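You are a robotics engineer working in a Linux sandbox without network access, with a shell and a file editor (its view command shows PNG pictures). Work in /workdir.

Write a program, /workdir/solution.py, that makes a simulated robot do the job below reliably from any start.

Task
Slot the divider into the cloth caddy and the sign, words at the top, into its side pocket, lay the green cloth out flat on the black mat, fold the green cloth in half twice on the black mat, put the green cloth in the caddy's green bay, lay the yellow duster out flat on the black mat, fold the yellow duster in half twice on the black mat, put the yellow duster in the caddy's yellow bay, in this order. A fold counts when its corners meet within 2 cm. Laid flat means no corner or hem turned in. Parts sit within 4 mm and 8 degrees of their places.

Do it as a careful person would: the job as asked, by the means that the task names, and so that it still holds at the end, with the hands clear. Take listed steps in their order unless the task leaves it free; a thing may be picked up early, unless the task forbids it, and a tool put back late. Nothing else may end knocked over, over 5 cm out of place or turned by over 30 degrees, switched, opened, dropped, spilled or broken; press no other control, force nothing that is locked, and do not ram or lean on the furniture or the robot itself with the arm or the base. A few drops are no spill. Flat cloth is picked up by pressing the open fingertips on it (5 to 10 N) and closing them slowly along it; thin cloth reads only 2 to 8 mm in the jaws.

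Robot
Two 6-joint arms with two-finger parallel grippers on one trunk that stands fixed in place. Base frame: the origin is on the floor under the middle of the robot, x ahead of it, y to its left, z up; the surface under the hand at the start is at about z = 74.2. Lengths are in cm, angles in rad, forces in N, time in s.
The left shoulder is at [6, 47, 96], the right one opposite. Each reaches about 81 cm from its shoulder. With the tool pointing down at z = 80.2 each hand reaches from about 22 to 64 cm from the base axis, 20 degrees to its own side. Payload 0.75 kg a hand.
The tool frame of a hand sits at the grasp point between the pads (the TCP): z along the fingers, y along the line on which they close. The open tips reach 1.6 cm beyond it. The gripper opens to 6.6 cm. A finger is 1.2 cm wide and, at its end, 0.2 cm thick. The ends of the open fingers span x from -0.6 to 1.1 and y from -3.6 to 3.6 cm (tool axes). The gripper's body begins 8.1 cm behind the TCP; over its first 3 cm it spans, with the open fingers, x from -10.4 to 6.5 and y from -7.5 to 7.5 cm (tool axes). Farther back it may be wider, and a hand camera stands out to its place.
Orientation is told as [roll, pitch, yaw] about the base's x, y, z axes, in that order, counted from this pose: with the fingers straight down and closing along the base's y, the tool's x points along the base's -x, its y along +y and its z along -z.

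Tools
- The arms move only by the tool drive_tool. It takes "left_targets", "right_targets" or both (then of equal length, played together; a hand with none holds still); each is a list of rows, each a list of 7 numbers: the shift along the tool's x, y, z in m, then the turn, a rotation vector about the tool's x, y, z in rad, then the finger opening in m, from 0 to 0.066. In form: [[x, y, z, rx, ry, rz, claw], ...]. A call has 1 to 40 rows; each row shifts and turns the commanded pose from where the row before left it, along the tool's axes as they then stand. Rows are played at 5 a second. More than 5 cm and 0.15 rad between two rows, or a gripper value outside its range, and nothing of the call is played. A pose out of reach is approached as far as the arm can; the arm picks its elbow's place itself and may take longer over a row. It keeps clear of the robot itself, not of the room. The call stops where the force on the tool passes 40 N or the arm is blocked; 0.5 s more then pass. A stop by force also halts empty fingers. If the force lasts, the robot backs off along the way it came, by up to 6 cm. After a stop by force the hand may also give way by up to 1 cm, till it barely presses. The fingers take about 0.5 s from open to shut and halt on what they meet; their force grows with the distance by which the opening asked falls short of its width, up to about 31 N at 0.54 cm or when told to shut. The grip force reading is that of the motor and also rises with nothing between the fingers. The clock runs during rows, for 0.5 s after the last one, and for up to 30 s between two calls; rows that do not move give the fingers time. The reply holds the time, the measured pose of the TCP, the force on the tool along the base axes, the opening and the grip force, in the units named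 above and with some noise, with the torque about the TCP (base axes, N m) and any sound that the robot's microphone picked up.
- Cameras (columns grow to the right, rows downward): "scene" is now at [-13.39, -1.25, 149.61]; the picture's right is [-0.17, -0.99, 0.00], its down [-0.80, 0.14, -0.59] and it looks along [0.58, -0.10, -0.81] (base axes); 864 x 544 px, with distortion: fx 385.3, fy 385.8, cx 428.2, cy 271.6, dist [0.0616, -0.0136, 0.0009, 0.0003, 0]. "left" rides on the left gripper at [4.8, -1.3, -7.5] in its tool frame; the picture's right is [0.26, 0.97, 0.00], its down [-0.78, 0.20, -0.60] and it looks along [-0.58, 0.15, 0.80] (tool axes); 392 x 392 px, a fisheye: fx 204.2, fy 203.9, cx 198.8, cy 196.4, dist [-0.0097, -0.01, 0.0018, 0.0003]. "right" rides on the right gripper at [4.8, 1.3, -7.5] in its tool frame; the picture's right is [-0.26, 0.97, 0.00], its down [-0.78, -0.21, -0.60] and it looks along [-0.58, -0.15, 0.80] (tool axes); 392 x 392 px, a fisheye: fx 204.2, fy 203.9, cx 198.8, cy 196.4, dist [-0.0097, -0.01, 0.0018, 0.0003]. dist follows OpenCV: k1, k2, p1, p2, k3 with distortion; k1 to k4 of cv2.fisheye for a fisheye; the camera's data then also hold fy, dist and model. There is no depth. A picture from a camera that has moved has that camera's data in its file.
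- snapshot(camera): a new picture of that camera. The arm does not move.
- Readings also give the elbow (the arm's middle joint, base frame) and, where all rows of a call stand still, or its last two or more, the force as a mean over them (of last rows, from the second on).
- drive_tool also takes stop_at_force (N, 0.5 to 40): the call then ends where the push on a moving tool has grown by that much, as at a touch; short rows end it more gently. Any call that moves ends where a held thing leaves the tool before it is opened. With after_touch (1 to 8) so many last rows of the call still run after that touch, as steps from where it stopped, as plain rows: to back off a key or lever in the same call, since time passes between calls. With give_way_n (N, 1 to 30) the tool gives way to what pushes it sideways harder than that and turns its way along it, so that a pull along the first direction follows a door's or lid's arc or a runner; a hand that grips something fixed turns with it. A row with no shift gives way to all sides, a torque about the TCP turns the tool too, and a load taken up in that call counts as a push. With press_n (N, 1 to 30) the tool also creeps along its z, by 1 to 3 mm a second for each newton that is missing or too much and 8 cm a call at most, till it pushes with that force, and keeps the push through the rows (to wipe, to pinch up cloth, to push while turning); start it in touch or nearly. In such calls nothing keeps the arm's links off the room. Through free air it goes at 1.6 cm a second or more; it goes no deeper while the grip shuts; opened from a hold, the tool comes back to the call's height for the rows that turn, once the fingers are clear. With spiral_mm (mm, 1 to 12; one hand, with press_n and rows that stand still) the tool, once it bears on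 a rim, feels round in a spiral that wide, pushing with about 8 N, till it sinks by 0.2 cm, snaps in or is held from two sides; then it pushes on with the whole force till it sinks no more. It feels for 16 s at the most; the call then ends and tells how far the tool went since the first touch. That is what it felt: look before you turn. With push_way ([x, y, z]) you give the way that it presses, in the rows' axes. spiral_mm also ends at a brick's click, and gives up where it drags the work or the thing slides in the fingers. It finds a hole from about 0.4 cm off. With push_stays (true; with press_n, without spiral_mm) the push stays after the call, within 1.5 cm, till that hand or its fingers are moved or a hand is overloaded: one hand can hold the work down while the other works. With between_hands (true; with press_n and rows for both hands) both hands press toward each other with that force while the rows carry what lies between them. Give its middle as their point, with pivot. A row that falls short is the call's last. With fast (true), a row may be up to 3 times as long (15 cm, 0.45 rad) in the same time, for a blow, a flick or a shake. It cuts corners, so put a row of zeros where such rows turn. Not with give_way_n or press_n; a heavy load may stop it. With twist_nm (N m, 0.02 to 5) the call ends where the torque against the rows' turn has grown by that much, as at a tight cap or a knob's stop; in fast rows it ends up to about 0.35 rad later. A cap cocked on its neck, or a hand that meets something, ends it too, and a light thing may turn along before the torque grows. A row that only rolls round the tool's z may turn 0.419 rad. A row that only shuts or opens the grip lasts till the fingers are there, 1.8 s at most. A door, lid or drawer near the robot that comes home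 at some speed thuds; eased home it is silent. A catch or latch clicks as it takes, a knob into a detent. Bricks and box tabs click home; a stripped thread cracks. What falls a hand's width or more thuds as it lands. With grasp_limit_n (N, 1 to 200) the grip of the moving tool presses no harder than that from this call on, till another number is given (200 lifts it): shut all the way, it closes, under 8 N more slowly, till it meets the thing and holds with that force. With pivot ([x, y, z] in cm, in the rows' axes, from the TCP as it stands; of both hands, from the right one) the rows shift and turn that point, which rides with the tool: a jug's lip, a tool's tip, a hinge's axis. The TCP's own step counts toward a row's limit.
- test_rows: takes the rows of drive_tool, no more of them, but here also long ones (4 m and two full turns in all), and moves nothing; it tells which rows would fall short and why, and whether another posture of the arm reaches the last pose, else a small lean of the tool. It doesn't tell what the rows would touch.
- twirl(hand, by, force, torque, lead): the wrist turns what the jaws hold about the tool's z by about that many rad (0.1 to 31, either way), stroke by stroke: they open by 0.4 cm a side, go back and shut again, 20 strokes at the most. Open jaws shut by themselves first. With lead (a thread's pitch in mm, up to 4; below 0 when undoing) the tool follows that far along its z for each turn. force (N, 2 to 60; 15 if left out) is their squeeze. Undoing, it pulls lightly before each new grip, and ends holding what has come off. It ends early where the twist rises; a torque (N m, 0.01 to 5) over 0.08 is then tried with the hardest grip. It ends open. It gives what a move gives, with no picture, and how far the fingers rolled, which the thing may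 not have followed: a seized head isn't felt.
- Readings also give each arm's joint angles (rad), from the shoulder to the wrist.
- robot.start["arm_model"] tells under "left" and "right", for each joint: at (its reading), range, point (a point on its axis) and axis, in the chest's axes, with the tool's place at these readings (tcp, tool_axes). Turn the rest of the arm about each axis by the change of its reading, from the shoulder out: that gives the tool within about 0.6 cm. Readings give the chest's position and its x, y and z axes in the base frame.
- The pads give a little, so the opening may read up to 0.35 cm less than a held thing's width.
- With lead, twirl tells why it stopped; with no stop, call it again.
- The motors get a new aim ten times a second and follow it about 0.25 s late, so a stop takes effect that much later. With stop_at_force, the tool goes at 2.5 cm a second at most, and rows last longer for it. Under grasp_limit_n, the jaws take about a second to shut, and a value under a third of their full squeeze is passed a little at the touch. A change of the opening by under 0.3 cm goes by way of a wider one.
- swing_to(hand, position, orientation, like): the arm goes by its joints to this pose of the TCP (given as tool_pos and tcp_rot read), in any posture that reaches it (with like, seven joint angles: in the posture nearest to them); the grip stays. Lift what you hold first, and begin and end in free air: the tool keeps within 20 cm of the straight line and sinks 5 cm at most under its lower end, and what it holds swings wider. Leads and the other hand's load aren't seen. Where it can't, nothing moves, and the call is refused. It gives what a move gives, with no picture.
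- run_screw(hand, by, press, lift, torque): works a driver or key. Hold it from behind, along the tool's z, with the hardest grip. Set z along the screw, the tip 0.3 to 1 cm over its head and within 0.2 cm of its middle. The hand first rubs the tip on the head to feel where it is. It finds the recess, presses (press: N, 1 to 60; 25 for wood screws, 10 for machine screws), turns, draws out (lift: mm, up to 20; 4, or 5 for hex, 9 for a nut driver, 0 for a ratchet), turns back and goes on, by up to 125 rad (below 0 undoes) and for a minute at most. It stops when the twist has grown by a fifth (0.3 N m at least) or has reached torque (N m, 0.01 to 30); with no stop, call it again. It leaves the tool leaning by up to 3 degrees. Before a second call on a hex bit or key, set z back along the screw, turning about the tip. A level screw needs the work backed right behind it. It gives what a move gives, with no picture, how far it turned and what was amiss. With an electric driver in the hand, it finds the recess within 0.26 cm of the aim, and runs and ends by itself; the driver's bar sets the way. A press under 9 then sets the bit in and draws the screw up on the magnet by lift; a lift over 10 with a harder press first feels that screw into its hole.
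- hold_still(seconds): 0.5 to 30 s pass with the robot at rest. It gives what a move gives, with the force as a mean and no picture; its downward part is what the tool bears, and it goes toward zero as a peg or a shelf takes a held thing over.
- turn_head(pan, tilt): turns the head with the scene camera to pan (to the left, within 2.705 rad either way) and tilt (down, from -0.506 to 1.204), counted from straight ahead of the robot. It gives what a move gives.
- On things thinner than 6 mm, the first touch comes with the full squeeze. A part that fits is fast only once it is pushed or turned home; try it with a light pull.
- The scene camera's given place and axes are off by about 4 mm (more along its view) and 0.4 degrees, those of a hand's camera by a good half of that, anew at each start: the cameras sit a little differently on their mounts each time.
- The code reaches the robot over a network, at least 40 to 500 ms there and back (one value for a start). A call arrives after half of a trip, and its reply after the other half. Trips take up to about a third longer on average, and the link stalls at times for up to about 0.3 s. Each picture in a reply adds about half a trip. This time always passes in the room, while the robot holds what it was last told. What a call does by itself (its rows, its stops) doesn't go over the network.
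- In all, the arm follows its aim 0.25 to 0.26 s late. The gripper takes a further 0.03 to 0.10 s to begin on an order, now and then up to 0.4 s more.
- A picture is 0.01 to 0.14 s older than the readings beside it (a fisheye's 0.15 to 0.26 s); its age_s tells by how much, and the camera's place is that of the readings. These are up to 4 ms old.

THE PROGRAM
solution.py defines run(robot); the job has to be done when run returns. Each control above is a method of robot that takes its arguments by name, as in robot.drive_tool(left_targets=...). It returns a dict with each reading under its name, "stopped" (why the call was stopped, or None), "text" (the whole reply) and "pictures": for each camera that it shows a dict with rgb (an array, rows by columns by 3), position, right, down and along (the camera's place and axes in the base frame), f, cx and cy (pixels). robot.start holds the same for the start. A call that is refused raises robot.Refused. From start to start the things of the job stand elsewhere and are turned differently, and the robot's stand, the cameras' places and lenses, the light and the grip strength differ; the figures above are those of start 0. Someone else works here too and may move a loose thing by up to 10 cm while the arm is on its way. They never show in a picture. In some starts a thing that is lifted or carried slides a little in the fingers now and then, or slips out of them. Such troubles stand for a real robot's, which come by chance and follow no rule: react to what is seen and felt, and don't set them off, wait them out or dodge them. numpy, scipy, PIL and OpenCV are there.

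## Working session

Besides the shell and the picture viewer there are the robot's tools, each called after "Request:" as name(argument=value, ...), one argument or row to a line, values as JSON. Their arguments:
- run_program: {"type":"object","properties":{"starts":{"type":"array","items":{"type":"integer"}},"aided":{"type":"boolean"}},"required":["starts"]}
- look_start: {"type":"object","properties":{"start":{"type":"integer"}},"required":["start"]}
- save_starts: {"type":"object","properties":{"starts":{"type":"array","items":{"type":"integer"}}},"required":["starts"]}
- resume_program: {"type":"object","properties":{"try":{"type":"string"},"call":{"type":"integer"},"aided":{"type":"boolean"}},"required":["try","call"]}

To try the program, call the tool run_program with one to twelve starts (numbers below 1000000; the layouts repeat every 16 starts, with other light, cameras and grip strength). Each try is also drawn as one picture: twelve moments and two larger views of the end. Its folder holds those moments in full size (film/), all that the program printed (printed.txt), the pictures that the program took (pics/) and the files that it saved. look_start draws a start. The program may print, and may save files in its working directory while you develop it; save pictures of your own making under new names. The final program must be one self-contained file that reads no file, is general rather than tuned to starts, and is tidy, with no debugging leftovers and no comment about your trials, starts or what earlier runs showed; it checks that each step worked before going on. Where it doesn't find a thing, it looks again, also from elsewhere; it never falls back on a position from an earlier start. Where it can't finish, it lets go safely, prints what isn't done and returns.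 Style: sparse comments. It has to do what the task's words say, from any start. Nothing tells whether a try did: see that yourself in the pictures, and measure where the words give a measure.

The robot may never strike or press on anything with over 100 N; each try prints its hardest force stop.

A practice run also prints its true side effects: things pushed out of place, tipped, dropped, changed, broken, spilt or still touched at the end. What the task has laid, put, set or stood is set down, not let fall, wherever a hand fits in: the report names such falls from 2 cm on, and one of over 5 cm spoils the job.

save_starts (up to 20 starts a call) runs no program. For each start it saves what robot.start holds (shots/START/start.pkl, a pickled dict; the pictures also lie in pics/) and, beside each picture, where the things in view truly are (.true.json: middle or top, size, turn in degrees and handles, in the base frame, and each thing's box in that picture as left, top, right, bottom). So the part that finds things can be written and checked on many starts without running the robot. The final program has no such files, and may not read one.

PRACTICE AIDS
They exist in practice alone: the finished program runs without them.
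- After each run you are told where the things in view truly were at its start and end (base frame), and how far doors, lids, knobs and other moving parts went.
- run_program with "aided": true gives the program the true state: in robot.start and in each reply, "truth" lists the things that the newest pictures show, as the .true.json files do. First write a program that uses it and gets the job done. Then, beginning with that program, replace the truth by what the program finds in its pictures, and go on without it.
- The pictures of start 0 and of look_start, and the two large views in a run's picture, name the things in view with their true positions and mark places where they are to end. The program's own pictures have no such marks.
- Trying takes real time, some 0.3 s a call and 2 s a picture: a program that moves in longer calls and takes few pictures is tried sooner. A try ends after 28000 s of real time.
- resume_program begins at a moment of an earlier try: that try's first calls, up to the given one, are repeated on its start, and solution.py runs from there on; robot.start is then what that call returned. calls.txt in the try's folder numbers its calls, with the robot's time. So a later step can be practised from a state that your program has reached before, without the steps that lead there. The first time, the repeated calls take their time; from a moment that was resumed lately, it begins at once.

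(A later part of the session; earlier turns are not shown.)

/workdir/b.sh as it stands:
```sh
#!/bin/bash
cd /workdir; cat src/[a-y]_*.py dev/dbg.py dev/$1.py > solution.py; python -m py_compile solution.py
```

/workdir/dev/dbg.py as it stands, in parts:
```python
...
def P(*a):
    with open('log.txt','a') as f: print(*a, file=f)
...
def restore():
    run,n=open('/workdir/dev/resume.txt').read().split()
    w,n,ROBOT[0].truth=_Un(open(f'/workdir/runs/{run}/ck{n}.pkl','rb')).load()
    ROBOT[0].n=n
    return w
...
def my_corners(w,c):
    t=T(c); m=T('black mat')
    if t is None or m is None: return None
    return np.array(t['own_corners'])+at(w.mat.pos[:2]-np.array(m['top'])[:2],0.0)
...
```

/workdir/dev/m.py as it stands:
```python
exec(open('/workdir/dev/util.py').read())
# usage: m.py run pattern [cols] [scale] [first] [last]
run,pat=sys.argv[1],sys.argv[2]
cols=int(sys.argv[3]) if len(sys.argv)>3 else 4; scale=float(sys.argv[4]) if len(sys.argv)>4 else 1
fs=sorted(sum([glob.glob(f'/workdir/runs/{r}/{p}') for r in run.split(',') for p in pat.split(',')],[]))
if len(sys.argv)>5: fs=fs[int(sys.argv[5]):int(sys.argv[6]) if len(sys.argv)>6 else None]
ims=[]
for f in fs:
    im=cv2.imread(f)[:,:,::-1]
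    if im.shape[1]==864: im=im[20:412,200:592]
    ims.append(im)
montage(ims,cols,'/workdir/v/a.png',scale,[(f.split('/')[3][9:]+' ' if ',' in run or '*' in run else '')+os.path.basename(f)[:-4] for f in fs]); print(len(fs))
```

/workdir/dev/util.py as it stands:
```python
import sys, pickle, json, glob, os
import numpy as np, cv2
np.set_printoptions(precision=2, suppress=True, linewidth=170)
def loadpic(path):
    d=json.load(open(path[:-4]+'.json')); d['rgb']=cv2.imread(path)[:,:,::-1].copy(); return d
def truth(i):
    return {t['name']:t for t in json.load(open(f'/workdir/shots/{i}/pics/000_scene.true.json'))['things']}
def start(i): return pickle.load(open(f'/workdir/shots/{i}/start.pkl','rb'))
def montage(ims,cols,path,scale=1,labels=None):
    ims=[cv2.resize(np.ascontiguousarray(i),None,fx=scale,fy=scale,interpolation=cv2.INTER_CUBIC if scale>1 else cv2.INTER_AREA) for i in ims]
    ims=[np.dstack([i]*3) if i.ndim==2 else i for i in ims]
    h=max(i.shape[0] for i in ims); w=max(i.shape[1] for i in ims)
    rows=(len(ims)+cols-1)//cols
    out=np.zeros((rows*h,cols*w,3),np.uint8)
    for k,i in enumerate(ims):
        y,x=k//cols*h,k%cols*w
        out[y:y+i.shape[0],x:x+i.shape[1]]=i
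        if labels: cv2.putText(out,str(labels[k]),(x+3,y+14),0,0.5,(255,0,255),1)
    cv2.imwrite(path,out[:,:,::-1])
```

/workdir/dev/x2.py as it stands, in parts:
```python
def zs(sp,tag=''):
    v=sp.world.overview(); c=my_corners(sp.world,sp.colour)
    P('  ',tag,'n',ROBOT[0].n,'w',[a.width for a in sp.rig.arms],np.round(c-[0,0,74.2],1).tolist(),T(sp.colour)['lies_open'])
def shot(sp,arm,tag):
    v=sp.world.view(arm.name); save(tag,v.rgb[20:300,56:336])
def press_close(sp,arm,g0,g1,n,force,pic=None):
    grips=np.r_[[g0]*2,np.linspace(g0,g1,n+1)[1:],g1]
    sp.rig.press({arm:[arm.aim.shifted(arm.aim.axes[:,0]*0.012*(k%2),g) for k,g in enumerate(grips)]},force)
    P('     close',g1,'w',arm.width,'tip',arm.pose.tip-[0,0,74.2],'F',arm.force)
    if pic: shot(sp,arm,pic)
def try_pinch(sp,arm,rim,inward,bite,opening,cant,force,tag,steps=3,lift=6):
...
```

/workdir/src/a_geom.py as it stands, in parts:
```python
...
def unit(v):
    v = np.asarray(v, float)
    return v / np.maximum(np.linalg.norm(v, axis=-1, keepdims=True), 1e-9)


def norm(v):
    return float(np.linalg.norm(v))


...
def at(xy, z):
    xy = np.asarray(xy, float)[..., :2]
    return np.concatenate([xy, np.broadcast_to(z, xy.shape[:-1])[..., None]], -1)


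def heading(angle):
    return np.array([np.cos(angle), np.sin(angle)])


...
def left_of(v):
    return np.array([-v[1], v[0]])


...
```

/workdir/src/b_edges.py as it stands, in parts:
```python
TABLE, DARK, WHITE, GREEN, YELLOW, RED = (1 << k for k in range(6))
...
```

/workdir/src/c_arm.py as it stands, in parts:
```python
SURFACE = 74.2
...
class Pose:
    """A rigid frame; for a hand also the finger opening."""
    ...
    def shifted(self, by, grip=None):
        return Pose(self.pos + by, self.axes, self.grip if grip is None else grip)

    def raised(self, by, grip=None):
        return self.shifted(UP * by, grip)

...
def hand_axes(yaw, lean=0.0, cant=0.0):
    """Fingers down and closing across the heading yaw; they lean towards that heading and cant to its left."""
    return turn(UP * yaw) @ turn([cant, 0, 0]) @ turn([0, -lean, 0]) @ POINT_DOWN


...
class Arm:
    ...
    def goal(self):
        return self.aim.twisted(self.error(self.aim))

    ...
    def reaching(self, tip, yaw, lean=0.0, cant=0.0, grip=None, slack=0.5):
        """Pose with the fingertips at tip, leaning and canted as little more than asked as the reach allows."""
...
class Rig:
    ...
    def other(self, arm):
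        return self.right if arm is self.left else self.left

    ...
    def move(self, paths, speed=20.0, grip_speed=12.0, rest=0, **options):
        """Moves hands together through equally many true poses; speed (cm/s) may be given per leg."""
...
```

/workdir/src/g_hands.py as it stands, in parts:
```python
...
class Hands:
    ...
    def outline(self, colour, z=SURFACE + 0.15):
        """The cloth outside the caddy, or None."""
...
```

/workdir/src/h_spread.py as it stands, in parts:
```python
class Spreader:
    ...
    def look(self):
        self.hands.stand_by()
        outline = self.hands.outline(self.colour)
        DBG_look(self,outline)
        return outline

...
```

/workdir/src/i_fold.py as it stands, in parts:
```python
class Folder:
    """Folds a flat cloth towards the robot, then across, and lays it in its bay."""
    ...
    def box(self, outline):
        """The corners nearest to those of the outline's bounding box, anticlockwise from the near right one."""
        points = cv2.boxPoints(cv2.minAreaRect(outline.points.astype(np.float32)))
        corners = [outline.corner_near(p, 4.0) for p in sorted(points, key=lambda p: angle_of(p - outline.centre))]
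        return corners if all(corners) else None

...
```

Request:
resume_program(
  try="018_start5",
  call=169,
  aided=true,
)

```text
start 5: the program ran to its end; ended at 366 s after 73 calls; force stops 0; side effects: none; picture: runs/019_start5/film.png
truly, at the start (base frame, cm): red divider middle [43.9, -0.2, 76.7], turned -58.0 degrees; white sign middle [56.0, -16.7, 77.7], turned -87.0 degrees; green cloth middle [33.7, 26.4, 76.7], its own corners [[39.6, 34.0, 74.8], [31.0, 29.6, 74.3], [26.1, 21.7, 74.3], [40.2, 34.3, 76.1]], 20% lying open; black mat top [47.7, -6.5, 74.2], turned -90.0 degrees; caddy's green bay top [38.4, -36.0, 74.4], turned -90.0 degrees; yellow duster middle [59.9, 22.6, 75.5], its own corners [[60.9, 30.7, 74.1], [64.0, 18.7, 74.1], [60.6, 22.3, 78.0], [54.4, 32.9, 74.2]], 29% lying open; caddy's yellow bay top [57.6, -36.0, 74.4], turned -90.0 degrees; cloth caddy middle [48.0, -37.0, 76.0], turned -90.0 degrees
truly, at the end (base frame, cm): red divider middle [48.0, -35.8, 76.9], turned -90.0 degrees; white sign middle [48.0, -46.2, 77.9], turned -180.0 degrees; green cloth middle [35.7, -3.2, 74.9], its own corners [[30.6, -17.0, 75.1], [28.6, 10.3, 75.3], [28.4, 9.8, 74.6], [30.0, -17.6, 74.5]], 51% lying open; black mat top [47.7, -6.5, 74.2], turned -90.0 degrees; caddy's green bay top [38.4, -36.0, 74.4], turned -90.0 degrees; yellow duster middle [60.1, 22.5, 75.5], its own corners [[60.9, 30.8, 74.1], [64.3, 18.8, 74.1], [60.4, 22.5, 77.9], [54.4, 32.9, 74.2]], 30% lying open; caddy's yellow bay top [57.6, -36.0, 74.4], turned -90.0 degrees; cloth caddy middle [48.0, -37.0, 76.0], turned -90.0 degrees
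```

```bash
cd /workdir; R=$(ls runs | tail -1); grep -v '^     \[' runs/$R/log.txt | cut -c1-200; python dev/m.py $R 'd*.png' 6 0.9
```

```text
    n 170 w [4.5, 4.52] [[30.5, -17.4, 1.0], [28.1, 9.7, 1.4], [27.7, 9.7, 0.3], [30.1, -17.9, 0.3]] 0.52
LOOK 171 t 251.2 wall 392 held [] area 0.53 (0.52, [[30.7, -18.3, 75.2], [28.3, 8.8, 75.6], [27.9, 8.8, 74.5], [30.3, -18.8, 74.5]])
A bite 3.0 open 5.0 cant 0 F 6 slack 5.094371313348233 tip [ 37.68 -17.13  74.2 ]
     close 3.333333333333333 w 3.3 tip [ 37.69 -16.62   0.48] F [0.9 1.2 6.5]
   ! 178 260.8 ['stopped in row 6 (right hand): the held thing left the tool; the commanded pose is now the measured one']
     close 1.6666666666666665 w 1.95 tip [ 37.68 -16.48   0.56] F [1.1 0.1 3.7]
     close 0.0 w 0.52 tip [ 37.58 -16.33   0.53] F [-1.4 -0.6  9.8]
   A n 184 w [4.5, 0.49] [[30.5, -15.6, 7.3], [28.2, 9.0, 1.4], [27.9, 9.0, 0.3], [31.3, -17.9, 4.6]] 0.47
LOOK 188 t 276.4 wall 432 held [] area 0.53 (0.51, [[30.9, -20.0, 75.2], [28.5, 7.4, 75.6], [28.2, 7.4, 74.5], [30.5, -20.3, 74.5]])
B bite 3.2 open 5.0 cant 0.1 F 6 slack 5.429929490623612 tip [35.16  8.21 74.45]
     close 3.333333333333333 w 3.38 tip [35.09  7.95  0.43] F [-2.6  4.1  6.1]
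     close 1.6666666666666665 w 1.64 tip [35.09  7.7   0.54] F [-3.1  3.9  8. ]
     close 0.0 w 0.86 tip [35.1   7.55  0.56] F [-3.3  2.7  7.3]
   B n 201 w [0.78, 4.47] [[30.6, -17.9, 1.0], [28.7, 6.9, 8.0], [28.0, 7.0, 6.3], [30.1, -18.3, 0.3]] 0.46
LOOK 205 t 308.7 wall 484 held [] area 0.53 (0.52, [[30.8, -17.8, 75.2], [28.5, 9.7, 75.4], [28.1, 9.5, 74.5], [30.3, -18.2, 74.5]])
C bite 7.2 open 6.5 cant 0 F 8 slack 5.87526410181205 tip [ 37.08 -13.08  74.2 ]
     close 4.333333333333334 w 4.21 tip [ 37.41 -12.68   0.56] F [-3.6 -3.7  9.3]
   ! 214 321.4 ['stopped in row 6 (right hand): the held thing left the tool; the commanded pose is now the measured one']
     close 2.166666666666667 w 2.16 tip [ 37.75 -12.32   0.57] F [-0.8 -0.7  4.7]
     close 0.0 w 0.99 tip [ 38.01 -12.05   0.59] F [-3.9 -3.7  9.9]
   C n 220 w [4.52, 0.86] [[32.7, -14.3, 6.2], [28.1, 9.1, 1.3], [27.6, 8.8, 0.3], [31.6, -13.7, 3.5]] 0.43
LOOK 224 t 332.9 wall 524 held [] area 0.5 (0.48, [[31.3, -18.3, 75.6], [28.7, 8.0, 75.5], [28.2, 7.7, 74.5], [31.5, -18.6, 74.5]])
D bite 4.5 open 6.0 cant 0.05 F 9 slack 5.845016769166905 tip [35.19  7.96 74.35]
     close 4.0 w 4.03 tip [35.46  7.44  0.48] F [-2.4  2.8 11. ]
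     close 2.0 w 1.9 tip [35.65  6.79  0.5 ] F [-0.4 -0.6 10.7]
     close 0.0 w 0.91 tip [35.79  6.44  0.57] F [-3.1  3.  11. ]
   D n 238 w [0.78, 4.5] [[30.9, -16.8, 1.8], [30.3, 6.5, 8.5], [30.0, 6.4, 7.9], [30.8, -17.3, 0.3]] 0.42
LOOK 242 t 365.9 wall 577 held [] area 0.53 (0.51, [[30.6, -17.0, 75.1], [28.6, 10.3, 75.3], [28.4, 9.8, 74.6], [30.0, -17.6, 74.5]])
25
```

View /workdir/v/a.png

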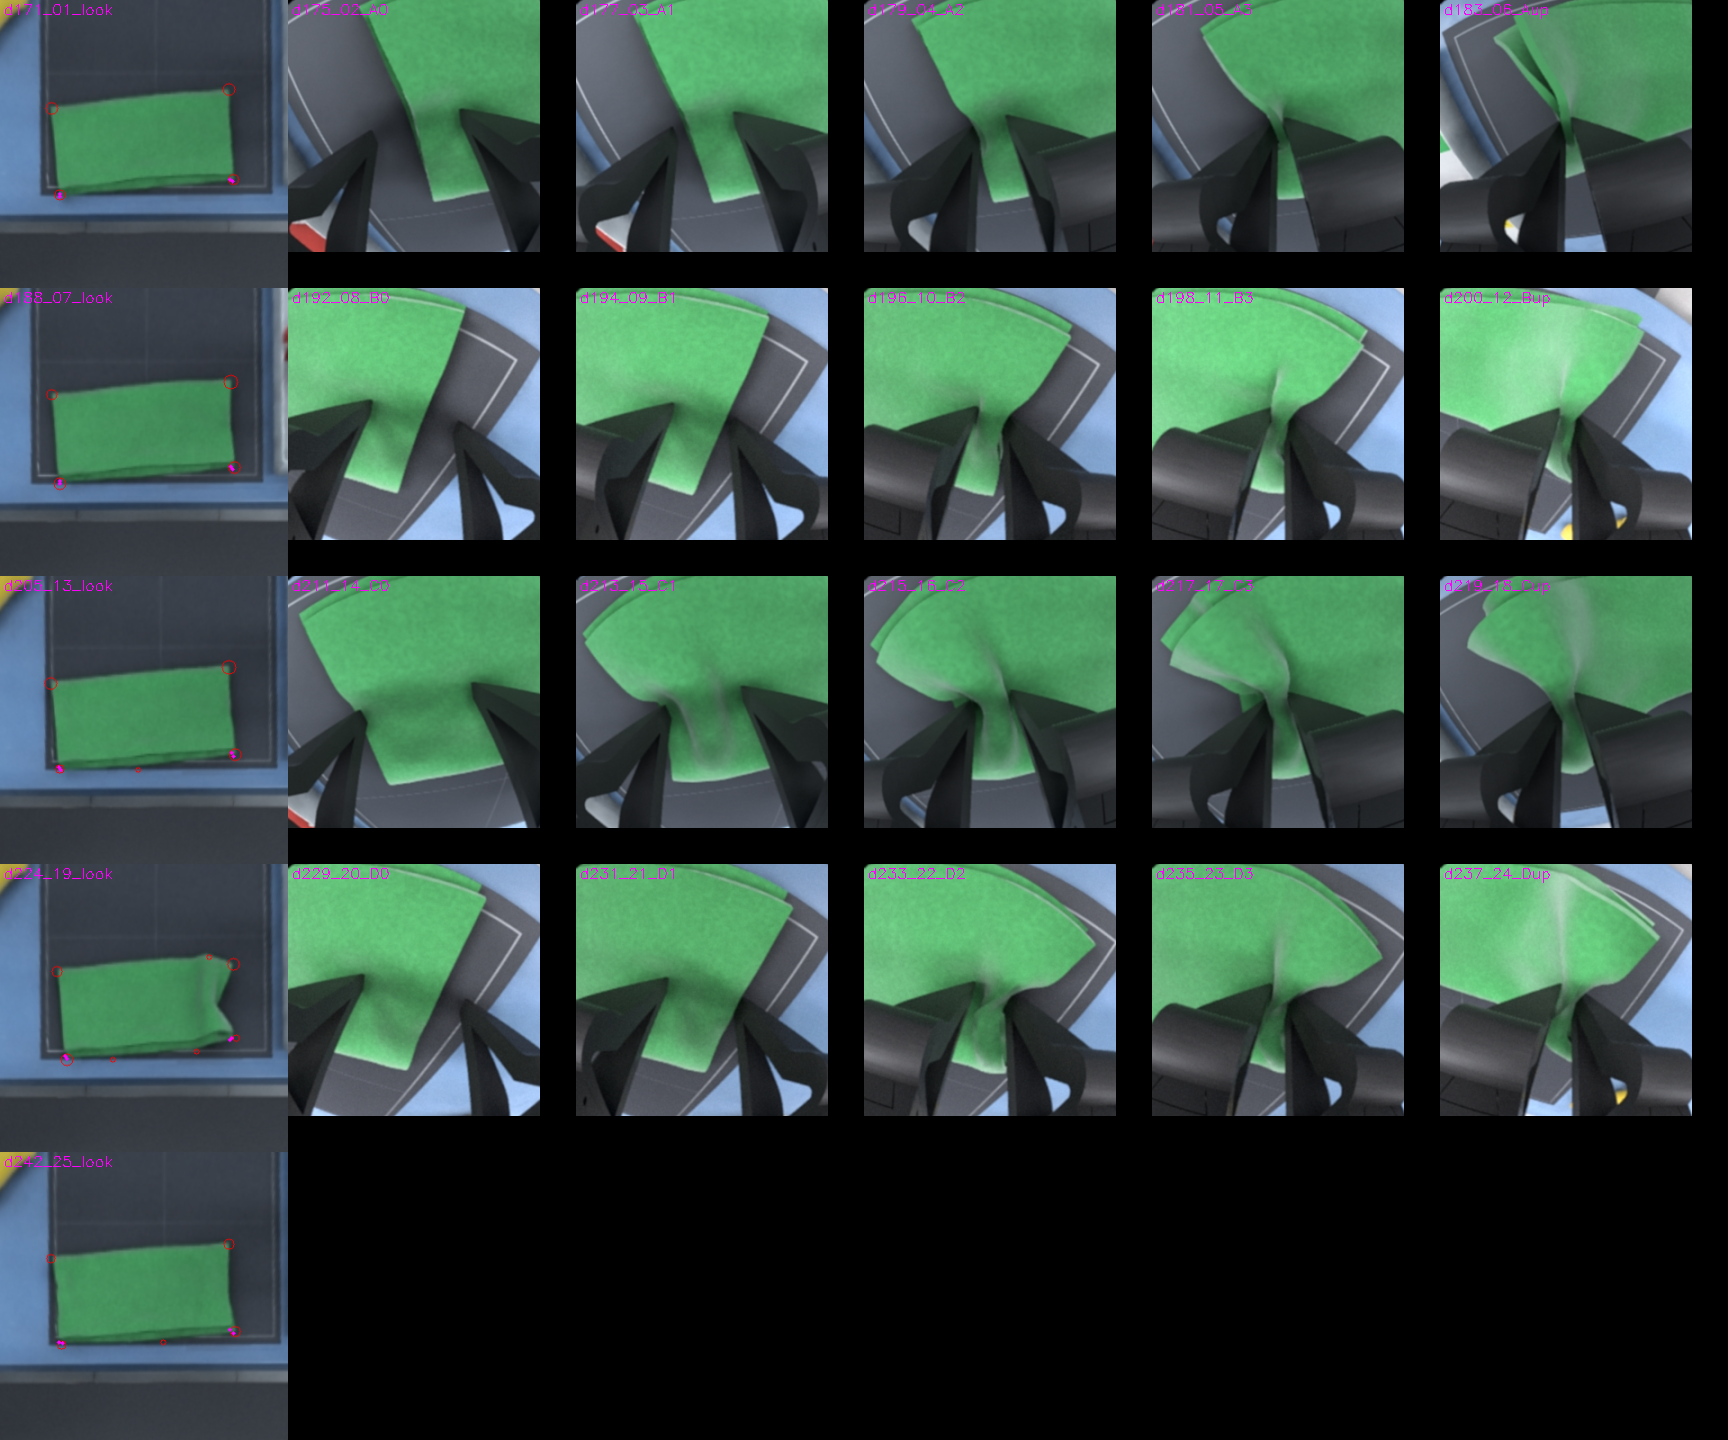

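```bash
cd /workdir; python dev/m.py 018_start10,018_start2 'd1[4-9]*f[12]*.png,d150*,d16[0-9]*,d17[0-2]*,d21[4-9]*,d2[23]*' 6 0.9; ls runs/018_start1/pics | tail -8; grep -n . runs/018_start6/log.txt | head -14 | cut -c1-250;  grep -n . runs/018_start2/log.txt | sed '/LOOK/q' | cut -c1-250
```

```text
19
093_scene.json
093_scene.png
094_scene.json
094_scene.png
095_scene.json
095_scene.png
096_scene.json
096_scene.png
1:divider (array([54.53, -0.08, 76.7 ]), 63.72901596075517, array([0., 0., 1.]))
2:   in_hand [-2.57  0.09  2.65] [ 0.05  0.09  0.2  -0.17  0.05  0.2 ] 1.09
3:   in_hand [-3.3   0.05  1.82] [ -0.73  -0.04  -0.83  -0.03 -10.78  -0.1 ] 1.09
4:   miss [ 0.12  0.05  0.02  0.02 -0.39  0.4 ]
5:   down [ 0.04  0.05 -3.    0.32  0.15  0.01] 3.5999999999999996 stopped in row 4 (right hand): the force on the tool changed by as much as was asked; the commanded pose now lies on the row's line, as far along as the tool got [-1.5 -0.5  0.8]
6:   ! 51 85.8 ['the right tool went since the first touch: [-0.59, -0.04, -0.2]']
7:   spiral [ 0.31  0.06 -2.72 -0.1   4.37 -0.58] ['chest axes: [[1.0, 0.0, 0.0], [0.0, 1.0, -0.0002], [0.0, 0.0002, 1.0]]', 'head pan, tilt: [0.0, 0.901]']
8:   press [ 0.79  0.1  -2.75 -0.24  8.22 -1.76] [10.52  2.19  8.71]
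9:   in_hand [-2.44  0.07  2.75] [ 0.86  0.02  0.94  0.15 12.69  0.02] 1.09
10:   miss [-0.04 -0.04  0.02  0.04  0.03  0.  ]
11:   down [-0.07  0.2  -3.27  0.37  0.27  0.19] 3.5999999999999996 stopped in row 4 (right hand): the force on the tool changed by as much as was asked; the commanded pose now lies on the row's line, as far along as the tool got [-2.6 -0.8 -1.4]
12:   ! 65 109.2 ['the right tool went since the first touch: [0.1, -0.05, -3.37]', 'stopped in row 5 (right hand): it sank and bears again, or is held from two sides; the commanded pose is now the measured one']
13:   spiral [-0.23  0.32  0.16  1.09  0.83  0.4 ] ['head pan, tilt: [0.0, 0.901]', 'stopped in row 5 (right hand): it sank and bears again, or is held from two sides; the commanded pose is now the measured one']
14:divider (array([ 48.77, -35.73,  78.1 ]), 90.73123180194814, array([-0.07,  0.03,  1.  ]))
1:divider (array([54.93,  0.43, 76.7 ]), 89.1178501963325, array([0., 0., 1.]))
2:   in_hand [-1.59  0.03  3.31] [-0.02  0.03 -0.02  0.03 -0.23  0.25] 1.1
3:   in_hand [-1.56  0.04  3.27] [ 0.02  0.01 -0.04 -0.01 -0.13  0.06] 1.1
4:   miss [-0.01  0.07 -0.2  -0.24 -0.07  0.23]
5:   down [-0.1  -0.03 -2.69 -0.28  0.21 -0.12] 3.5999999999999996 None [ 1.2 -0.5  2.7]
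6:   press [-0.09 -0.04  0.04 -0.56  0.28 -0.13] [-0.83 -0.91  4.85]
7:divider (array([ 48.25, -24.91,  76.95]), 90.06977693423681, array([-0.01, -0.01,  1.  ]))
8:sign (array([50.38,  9.22, 77.7 ]), 54.8020105473711, array([0., 0., 1.]))
9:   in_hand [0.84 0.   2.84] [ 0.03  0.    0.14  0.18  1.66 -0.04] 1.1
10:   in_hand [1.42 0.06 3.19] [0.57 0.05 0.35 0.03 2.05 0.19] 1.08
11:   ! 67 96.0 ["right hand out of reach, approached as far as the arm can: row 3 (row 3: the arm can't take that pose from this posture; short by 0.4 cm and 0.105 rad)"]
12:   miss [  1.87  -0.43  -2.24  -2.05  -0.45 165.37]
13:   ! 68 96.8 ["right hand out of reach, approached as far as the arm can: row 1 (row 1: the arm can't take that pose from this posture; short by 1.6 cm and 0.105 rad)"]
14:   down [  1.96  -0.43  -5.58  -1.57  -0.97 164.31] 2.5999999999999996 None [ 2.4  0.9 -2.7]
15:   ! 70 118.1 ['the right tool went since the first touch: [-0.01, -0.79, -0.09]']
16:   spiral [  0.99  -1.46  -5.16  -7.72  -8.22 164.33] ['chest axes: [[1.0, 0.0, 0.0001], [0.0, 1.0, -0.0001], [-0.0001, 0.0001, 1.0]]', 'head pan, tilt: [-0.002, 0.902]']
17:   ! 71 119.8 ['right hand out of reach, approached as far as the arm can: row 5 (row 5: joint 4 at its end (1 is at the shoulder); short by 0.9 cm and 0.035 rad)']
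18:   in_hand [1.65 0.02 3.14] [ 0.24 -0.03 -0.05  0.22  3.23 -0.06] 1.08
19:   ! 73 121.0 ["right hand out of reach, approached as far as the arm can: row 1 (row 1: the arm can't take that pose from this posture; short by 1.9 cm and 0.122 rad)"]
20:   ! 75 122.1 ["right hand out of reach, approached as far as the arm can: row 1 (row 1: the arm can't take that pose from this posture; short by 1.8 cm and 0.122 rad)"]
21:   miss [  2.4    2.71  -1.72  -1.59  -7.27 172.36]
22:   ! 76 123.0 ["right hand out of reach, approached as far as the arm can: row 1 (row 1: the arm can't take that pose from this posture; short by 1.8 cm and 0.122 rad)"]
23:   down [  2.42   2.67  -5.14  -1.59  -6.94 172.1 ] 2.5999999999999996 None [ 3.3  0.5 -3.6]
24:   ! 78 145.2 ['the right tool went since the first touch: [0.34, 0.1, -0.06]']
25:   spiral [  1.61   0.27  -3.23  -5.9  -13.71 170.28] ['chest axes: [[1.0, 0.0, 0.0], [0.0, 1.0, 0.0], [0.0, 0.0, 1.0]]', 'head pan, tilt: [-0.002, 0.902]']
26:   in_hand [ 1.54 -0.01  3.01] [-0.11 -0.04 -0.13  0.12  0.25 -0.05] 1.1
27:   ! 87 158.6 ['stops so far: 1, the hardest at 40 N', 'stopped in row 2 (right hand): the force on the tool passed its limit at 40 N (the readings are from after the stop); the commanded pose is now the measured one']
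28:   miss [-0.28 -0.29 -0.76 -0.52  1.08 -0.06]
29:   ! 88 161.3 ['stops so far: 1, the hardest at 40 N']
30:   down [ 0.3   0.6  -1.67  1.94 -0.52 -0.96] 2.5999999999999996 stopped in row 3 (right hand): the force on the tool changed by as much as was asked; the commanded pose now lies on the row's line, as far along as the tool got [5.1 0.4 2.4]
31:   ! 89 164.3 ['stops so far: 1, the hardest at 40 N']
32:   press [ 0.62  0.74 -1.57  3.3  -0.05 -2.26] [ 7.78  4.17 15.11]
33:   ! 90 166.4 ['right hand out of reach, approached as far as the arm can: row 7 (row 7: joint 6 at its end (1 is at the shoulder); short by 0.7 cm and 0.017 rad)', 'stops so far: 1, the hardest at 40 N']
34:   in_hand [ 1.22 -0.09  3.04] [-0.32 -0.07  0.03  0.32 -1.59 -0.12] 1.1
35:   ! 92 168.3 ['stops so far: 1, the hardest at 40 N']
36:   ! 94 169.5 ['stops so far: 1, the hardest at 40 N']
37:   ! 95 170.6 ['stops so far: 1, the hardest at 40 N']
38:   ! 96 171.6 ['stops so far: 1, the hardest at 40 N']
39:   ! 97 172.7 ['stops so far: 1, the hardest at 40 N']
40:   ! 98 173.7 ['stops so far: 1, the hardest at 40 N']
41:   miss [-0.01 -0.02 -0.03 -0.05  0.12  0.09]
42:   ! 99 175.5 ['stops so far: 1, the hardest at 40 N']
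43:   down [-0.12 -0.05 -1.78 -0.19  0.52 -0.  ] 2.5999999999999996 None [1.1 0.  2.1]
44:   ! 100 178.6 ['stops so far: 1, the hardest at 40 N']
45:   press [-0.12 -0.07 -1.67 -0.27  0.51  0.02] [-0.73 -0.5   8.51]
46:   ! 101 180.9 ['right hand out of reach, approached as far as the arm can: row 8 (row 8: joint 6 at its end (1 is at the shoulder); short by 0.8 cm and 0.0 rad)', 'stops so far: 1, the hardest at 40 N']
47:   in_hand [1.34 0.01 2.69] [ 0.12  0.1  -0.35 -0.47  1.1   0.14] 1.08
48:   ! 103 182.7 ['stops so far: 1, the hardest at 40 N']
49:   ! 105 183.9 ['stops so far: 1, the hardest at 40 N']
50:   ! 106 185.0 ['stops so far: 1, the hardest at 40 N']
51:   miss [-0.02 -0.07 -0.03  0.01  0.12 -0.01]
52:   ! 107 186.8 ['stops so far: 1, the hardest at 40 N']
53:   down [ 0.01  0.05 -1.89  0.34 -0.26 -0.08] 2.5999999999999996 stopped in row 4 (right hand): the force on the tool changed by as much as was asked; the commanded pose now lies on the row's line, as far along as the tool got [ 4.8  1.  -1.5]
54:   ! 108 189.8 ['stops so far: 1, the hardest at 40 N']
55:   press [-0.07  0.07 -0.06  0.26 -0.2   0.14] [-3.9  -1.15  6.52]
56:   ! 109 192.1 ['stops so far: 1, the hardest at 40 N']
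57:   ! 110 193.6 ['stops so far: 1, the hardest at 40 N']
58:   ! 111 200.7 ['stops so far: 1, the hardest at 40 N']
59:sign (array([ 48.26, -35.23,  77.65]), 0.03794429585837168, array([-0.01, -0.  ,  1.  ]))
60:   ! 113 204.4 ['stops so far: 1, the hardest at 40 N']
61:LOOK 114 t 204.4 wall 228 held [] area 0.24 (0.19, [[44.4, 42.5, 74.8], [35.5, 38.1, 74.3], [31.3, 28.3, 74.3], [43.6, 43.6, 78.7]])
```

View /workdir/v/a.png

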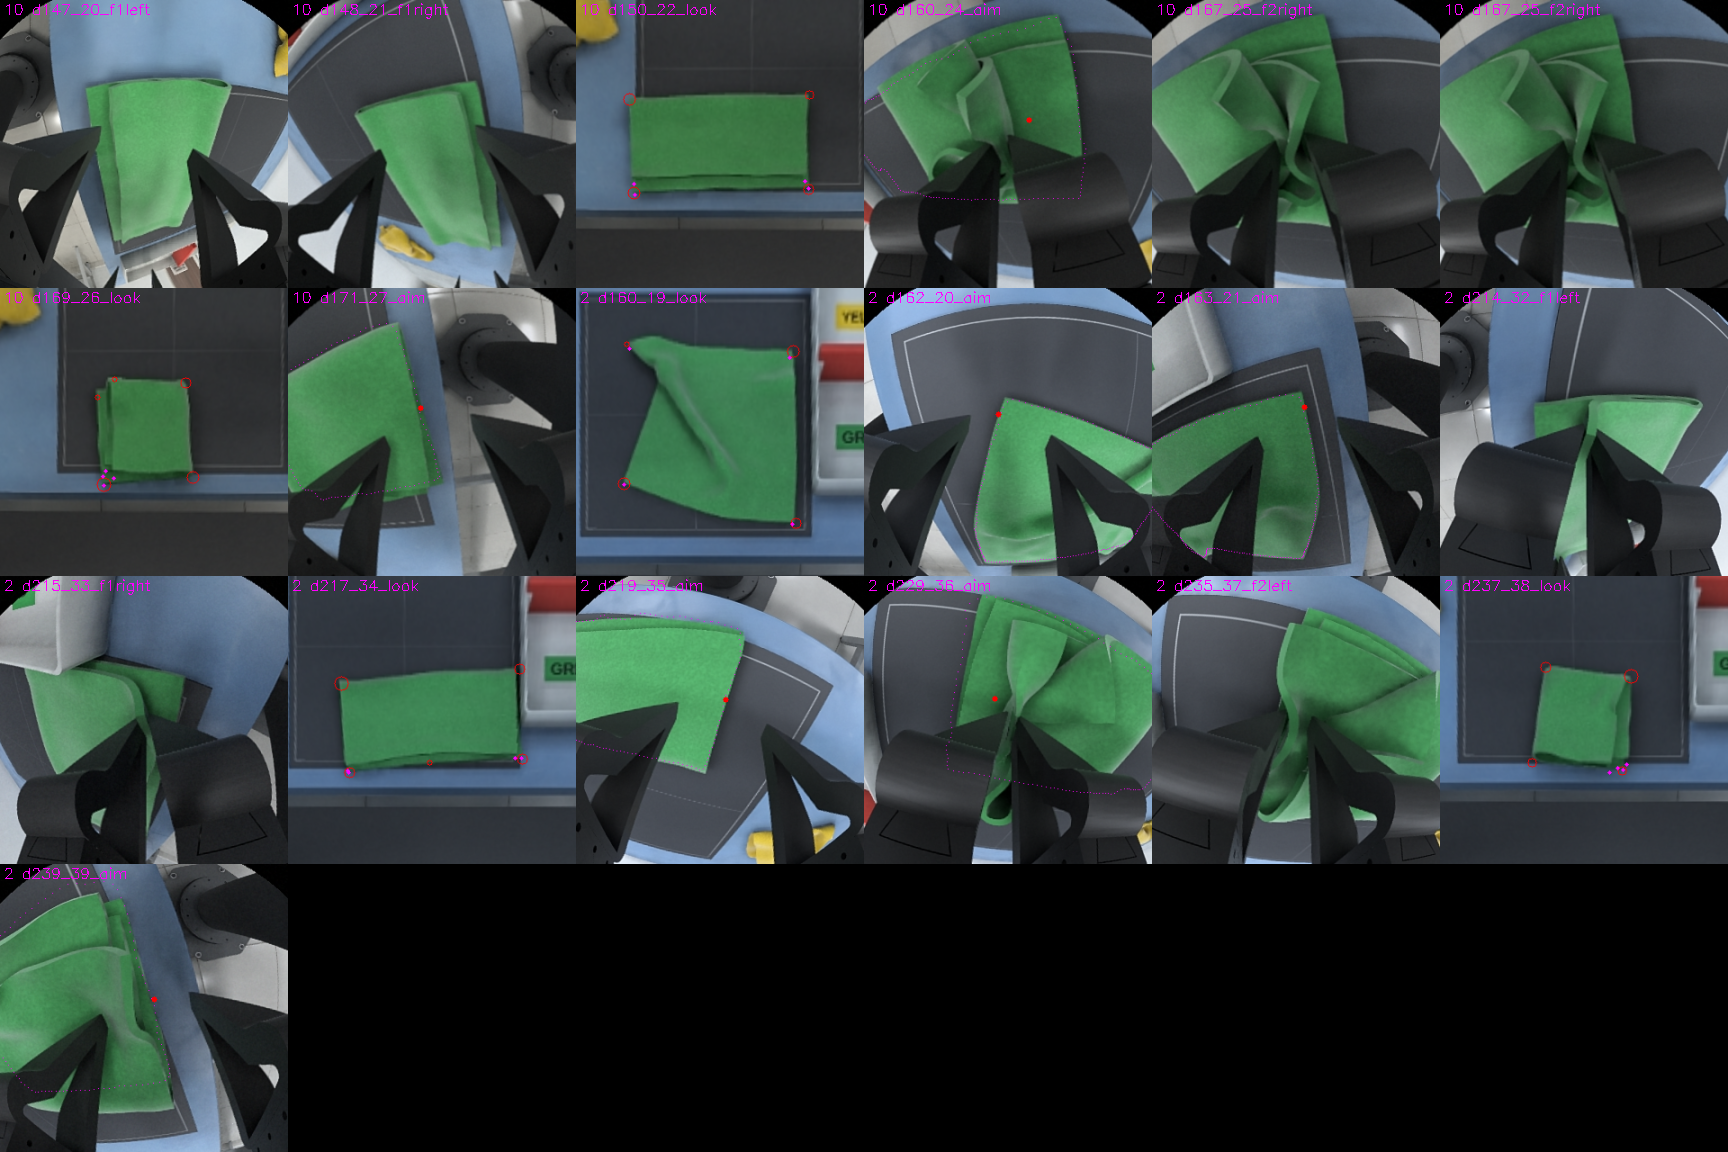

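```bash
cd /workdir; cat >> dev/x2.py <<'E'
def spread_of(sp):
    c=my_corners(sp.world,sp.colour); return round(max(norm(a-b) for a in c for b in c),2),round(max(norm((a-b)[:2]) for a in c for b in c),2)
def lay(sp,arm,start,f,length,tag,cant=0.5,end_h=1.5):
    rig=sp.rig; yaw=arm.goal.facing; sg=-np.sign(f@left_of(heading(yaw)))
    way=[arm.reaching(at(start+f*d,SURFACE+z),yaw,0.1,sg*cant*t,0.0) for d,z,t in ((0,length+5,0),(0,length+1.5,0.2),(0.45*length,0.8*length,0.6),(0.85*length,0.45*length,0.9),(length+1.5,end_h+1,1),(length+2.5,end_h,1))]
    rig.move({arm:way[:1]},10,rest=4); shot(sp,arm,tag+'hang'); zs(sp,'hang'); shot(sp,rig.other(arm),tag+'side')
    rig.move({arm:way[1:]},8,rest=1); shot(sp,arm,tag+'laid'); zs(sp,'laid')
    rig.move({arm:[arm.goal.shifted(at(f*0.8,0.6),3.5),arm.goal.shifted(at(f*2,6),5.0)]},6,grip_speed=4); shot(sp,arm,tag+'free'); zs(sp,'free'); P('   spread',spread_of(sp))
E
cat > dev/p_e.py <<'E'
exec(open('/workdir/dev/x2.py').read())
@guarded
def run(robot):
    sp=restore(); f=Folder(sp); rig=sp.rig; r=rig.right
    rig.move({rig.left:Pose([40,20,SURFACE+16],hand_axes(-1.7,0.9),6.6)})
    o=sp.hands.outline(GREEN); c=f.box(o); mid=np.mean([k.xy for k in c],0); ax=unit(c[3].xy+c[2].xy-c[0].xy-c[1].xy)
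    try_pinch(sp,r,mid,ax,2.75,5.5,0,8,'M',steps=1,lift=0.5)
    lay(sp,r,mid+[3,3],-ax,11.3,'M')
    o=sp.look(); c=f.box(o); mid=np.mean([k.xy for k in c],0); ax=unit(c[3].xy+c[2].xy-c[0].xy-c[1].xy)
    pose=try_pinch(sp,r,mid,ax,3.25,6.5,0,11,'T',steps=1,lift=0.5)
    rig.move({r:r.goal.raised(9)},8,rest=3); shot(sp,r,'Thang'); zs(sp,'hang'); P('   spread',spread_of(sp))
    rig.move({r:pose.raised(1.0,0.0)},6); shot(sp,r,'Tdown')
    press_close(sp,r,0.0,6.5,9,5,'Topen'); rig.move({r:r.pose.raised(6,6.5)},8); shot(sp,r,'Tfree')
    o=sp.look(); P('   spread',spread_of(sp)); c=f.box(o); a,b=c[0].xy,c[1].xy; inward=left_of(unit(b-a))
    try_pinch(sp,r,(a+b)/2,inward,4.0,5.5,0.15,8,'S',steps=1,lift=4)
    lay(sp,r,(a+b)/2+inward*14,-inward,10.5,'S')
    sp.look()
E
./b.sh p_e
```

```text
(no output)
```

Request:
resume_program(
  try="018_start5",
  call=169,
  aided=true,
)

```text
start 5: the program ran to its end; ended at 329 s after 66 calls; force stops 0; side effects: none; picture: runs/020_start5/film.png
truly, at the start (base frame, cm): red divider middle [43.9, -0.2, 76.7], turned -58.0 degrees; white sign middle [56.0, -16.7, 77.7], turned -87.0 degrees; green cloth middle [33.7, 26.4, 76.7], its own corners [[39.6, 34.0, 74.8], [31.0, 29.6, 74.3], [26.1, 21.7, 74.3], [40.2, 34.3, 76.1]], 20% lying open; black mat top [47.7, -6.5, 74.2], turned -90.0 degrees; caddy's green bay top [38.4, -36.0, 74.4], turned -90.0 degrees; yellow duster middle [59.9, 22.6, 75.5], its own corners [[60.9, 30.7, 74.1], [64.0, 18.7, 74.1], [60.6, 22.3, 78.0], [54.4, 32.9, 74.2]], 29% lying open; caddy's yellow bay top [57.6, -36.0, 74.4], turned -90.0 degrees; cloth caddy middle [48.0, -37.0, 76.0], turned -90.0 degrees
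truly, at the end (base frame, cm): red divider middle [48.0, -35.8, 76.9], turned -90.0 degrees; white sign middle [48.0, -46.2, 77.9], turned -180.0 degrees; green cloth middle [40.6, -11.7, 75.4], its own corners [[33.8, -7.1, 74.5], [33.8, -5.5, 76.6], [33.5, -4.6, 75.0], [35.1, -4.0, 74.6]], 27% lying open; black mat top [47.7, -6.5, 74.2], turned -90.0 degrees; caddy's green bay top [38.4, -36.0, 74.4], turned -90.0 degrees; yellow duster middle [60.1, 22.5, 75.5], its own corners [[60.9, 30.8, 74.1], [64.3, 18.8, 74.1], [60.4, 22.5, 77.9], [54.4, 32.9, 74.2]], 30% lying open; caddy's yellow bay top [57.6, -36.0, 74.4], turned -90.0 degrees; cloth caddy middle [48.0, -37.0, 76.0], turned -90.0 degrees
```

```bash
cd /workdir; R=$(ls runs | tail -1); grep -v '^     \[' runs/$R/log.txt | cut -c1-200; python dev/m.py $R 'd*.png' 7 0.85
```

```text
M bite 2.75 open 5.5 cant 0 F 8 slack 4.196294152512351 tip [36.33 -3.6  74.2 ]
     close 0.0 w 0.83 tip [36.48 -3.14  0.55] F [ 0.1 -0.4 10.2]
   M n 180 w [6.58, 0.81] [[30.7, -14.8, 1.0], [28.4, 7.8, 1.4], [28.1, 7.8, 0.3], [30.2, -15.4, 0.3]] 0.43
   hang n 183 w [6.58, 0.78] [[32.1, -4.0, 5.7], [32.8, 1.3, 4.2], [32.2, -1.2, 3.6], [33.2, -1.4, 3.1]] 0.1
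   laid n 187 w [6.58, 0.75] [[32.7, -6.9, 0.3], [33.6, -2.0, 1.8], [32.8, -2.0, 0.3], [34.0, -3.0, 0.3]] 0.26
   free n 190 w [6.58, 5.02] [[32.7, -7.1, 0.3], [33.5, -2.2, 1.8], [32.8, -2.1, 0.3], [34.0, -3.1, 0.3]] 0.27
   spread (5.19, 5.0)
LOOK 192 t 279.6 wall 59 held [] area 0.29 (0.27, [[32.9, -8.0, 74.5], [33.7, -3.1, 76.0], [33.0, -3.0, 74.5], [34.2, -4.0, 74.5]])
T bite 3.25 open 6.5 cant 0 F 11 slack 4.657086651388868 tip [41.74 -9.33 74.2 ]
     close 0.0 w 1.53 tip [42.07 -8.98  1.09] F [ 0.3 -0.1 12.2]
   T n 202 w [4.47, 1.51] [[33.1, -6.6, 0.3], [35.2, -2.9, 1.9], [34.6, -2.6, 0.8], [35.1, -3.0, 0.3]] 0.2
   hang n 205 w [4.47, 1.48] [[34.4, -6.4, 5.1], [34.5, -3.7, 8.6], [34.2, -4.3, 6.0], [35.6, -5.6, 4.0]] 0.15
   spread (5.1, 2.7)
     close 6.5 w 6.5 tip [41.9  -9.28  1.27] F [-1.5 -0.8  6.4]
LOOK 213 t 303.4 wall 122 held [] area 0.27 (0.24, [[34.0, -10.8, 74.5], [33.2, -4.5, 77.0], [33.1, -4.3, 75.2], [33.9, -6.1, 74.9]])
   spread (6.82, 6.56)
S bite 4.0 open 5.5 cant 0.15 F 8 slack 4.656268265764821 tip [ 41.72 -15.6   74.61]
     close 0.0 w 0.88 tip [ 41.99 -15.15   0.88] F [-0.6  1.6 11.6]
   S n 223 w [4.47, 0.78] [[33.7, -9.7, 0.3], [33.3, -4.9, 1.7], [33.0, -4.8, 0.5], [34.1, -5.3, 0.3]] 0.22
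   hang n 226 w [4.47, 0.75] [[33.8, -5.6, 2.7], [33.4, -0.7, 3.7], [33.1, -2.5, 2.7], [34.4, -2.5, 1.5]] 0.11
   laid n 230 w [4.47, 0.75] [[33.6, -6.3, 0.3], [33.6, -4.7, 2.4], [33.3, -3.8, 0.8], [34.8, -3.2, 0.4]] 0.26
   free n 233 w [4.47, 4.97] [[33.6, -6.2, 0.3], [33.6, -4.6, 2.4], [33.3, -3.7, 0.8], [34.9, -3.1, 0.4]] 0.27
   spread (3.36, 3.36)
LOOK 235 t 328.9 wall 191 held [] area 0.29 (0.27, [[33.8, -7.1, 74.5], [33.8, -5.5, 76.6], [33.5, -4.6, 75.0], [35.1, -4.0, 74.6]])
24
```

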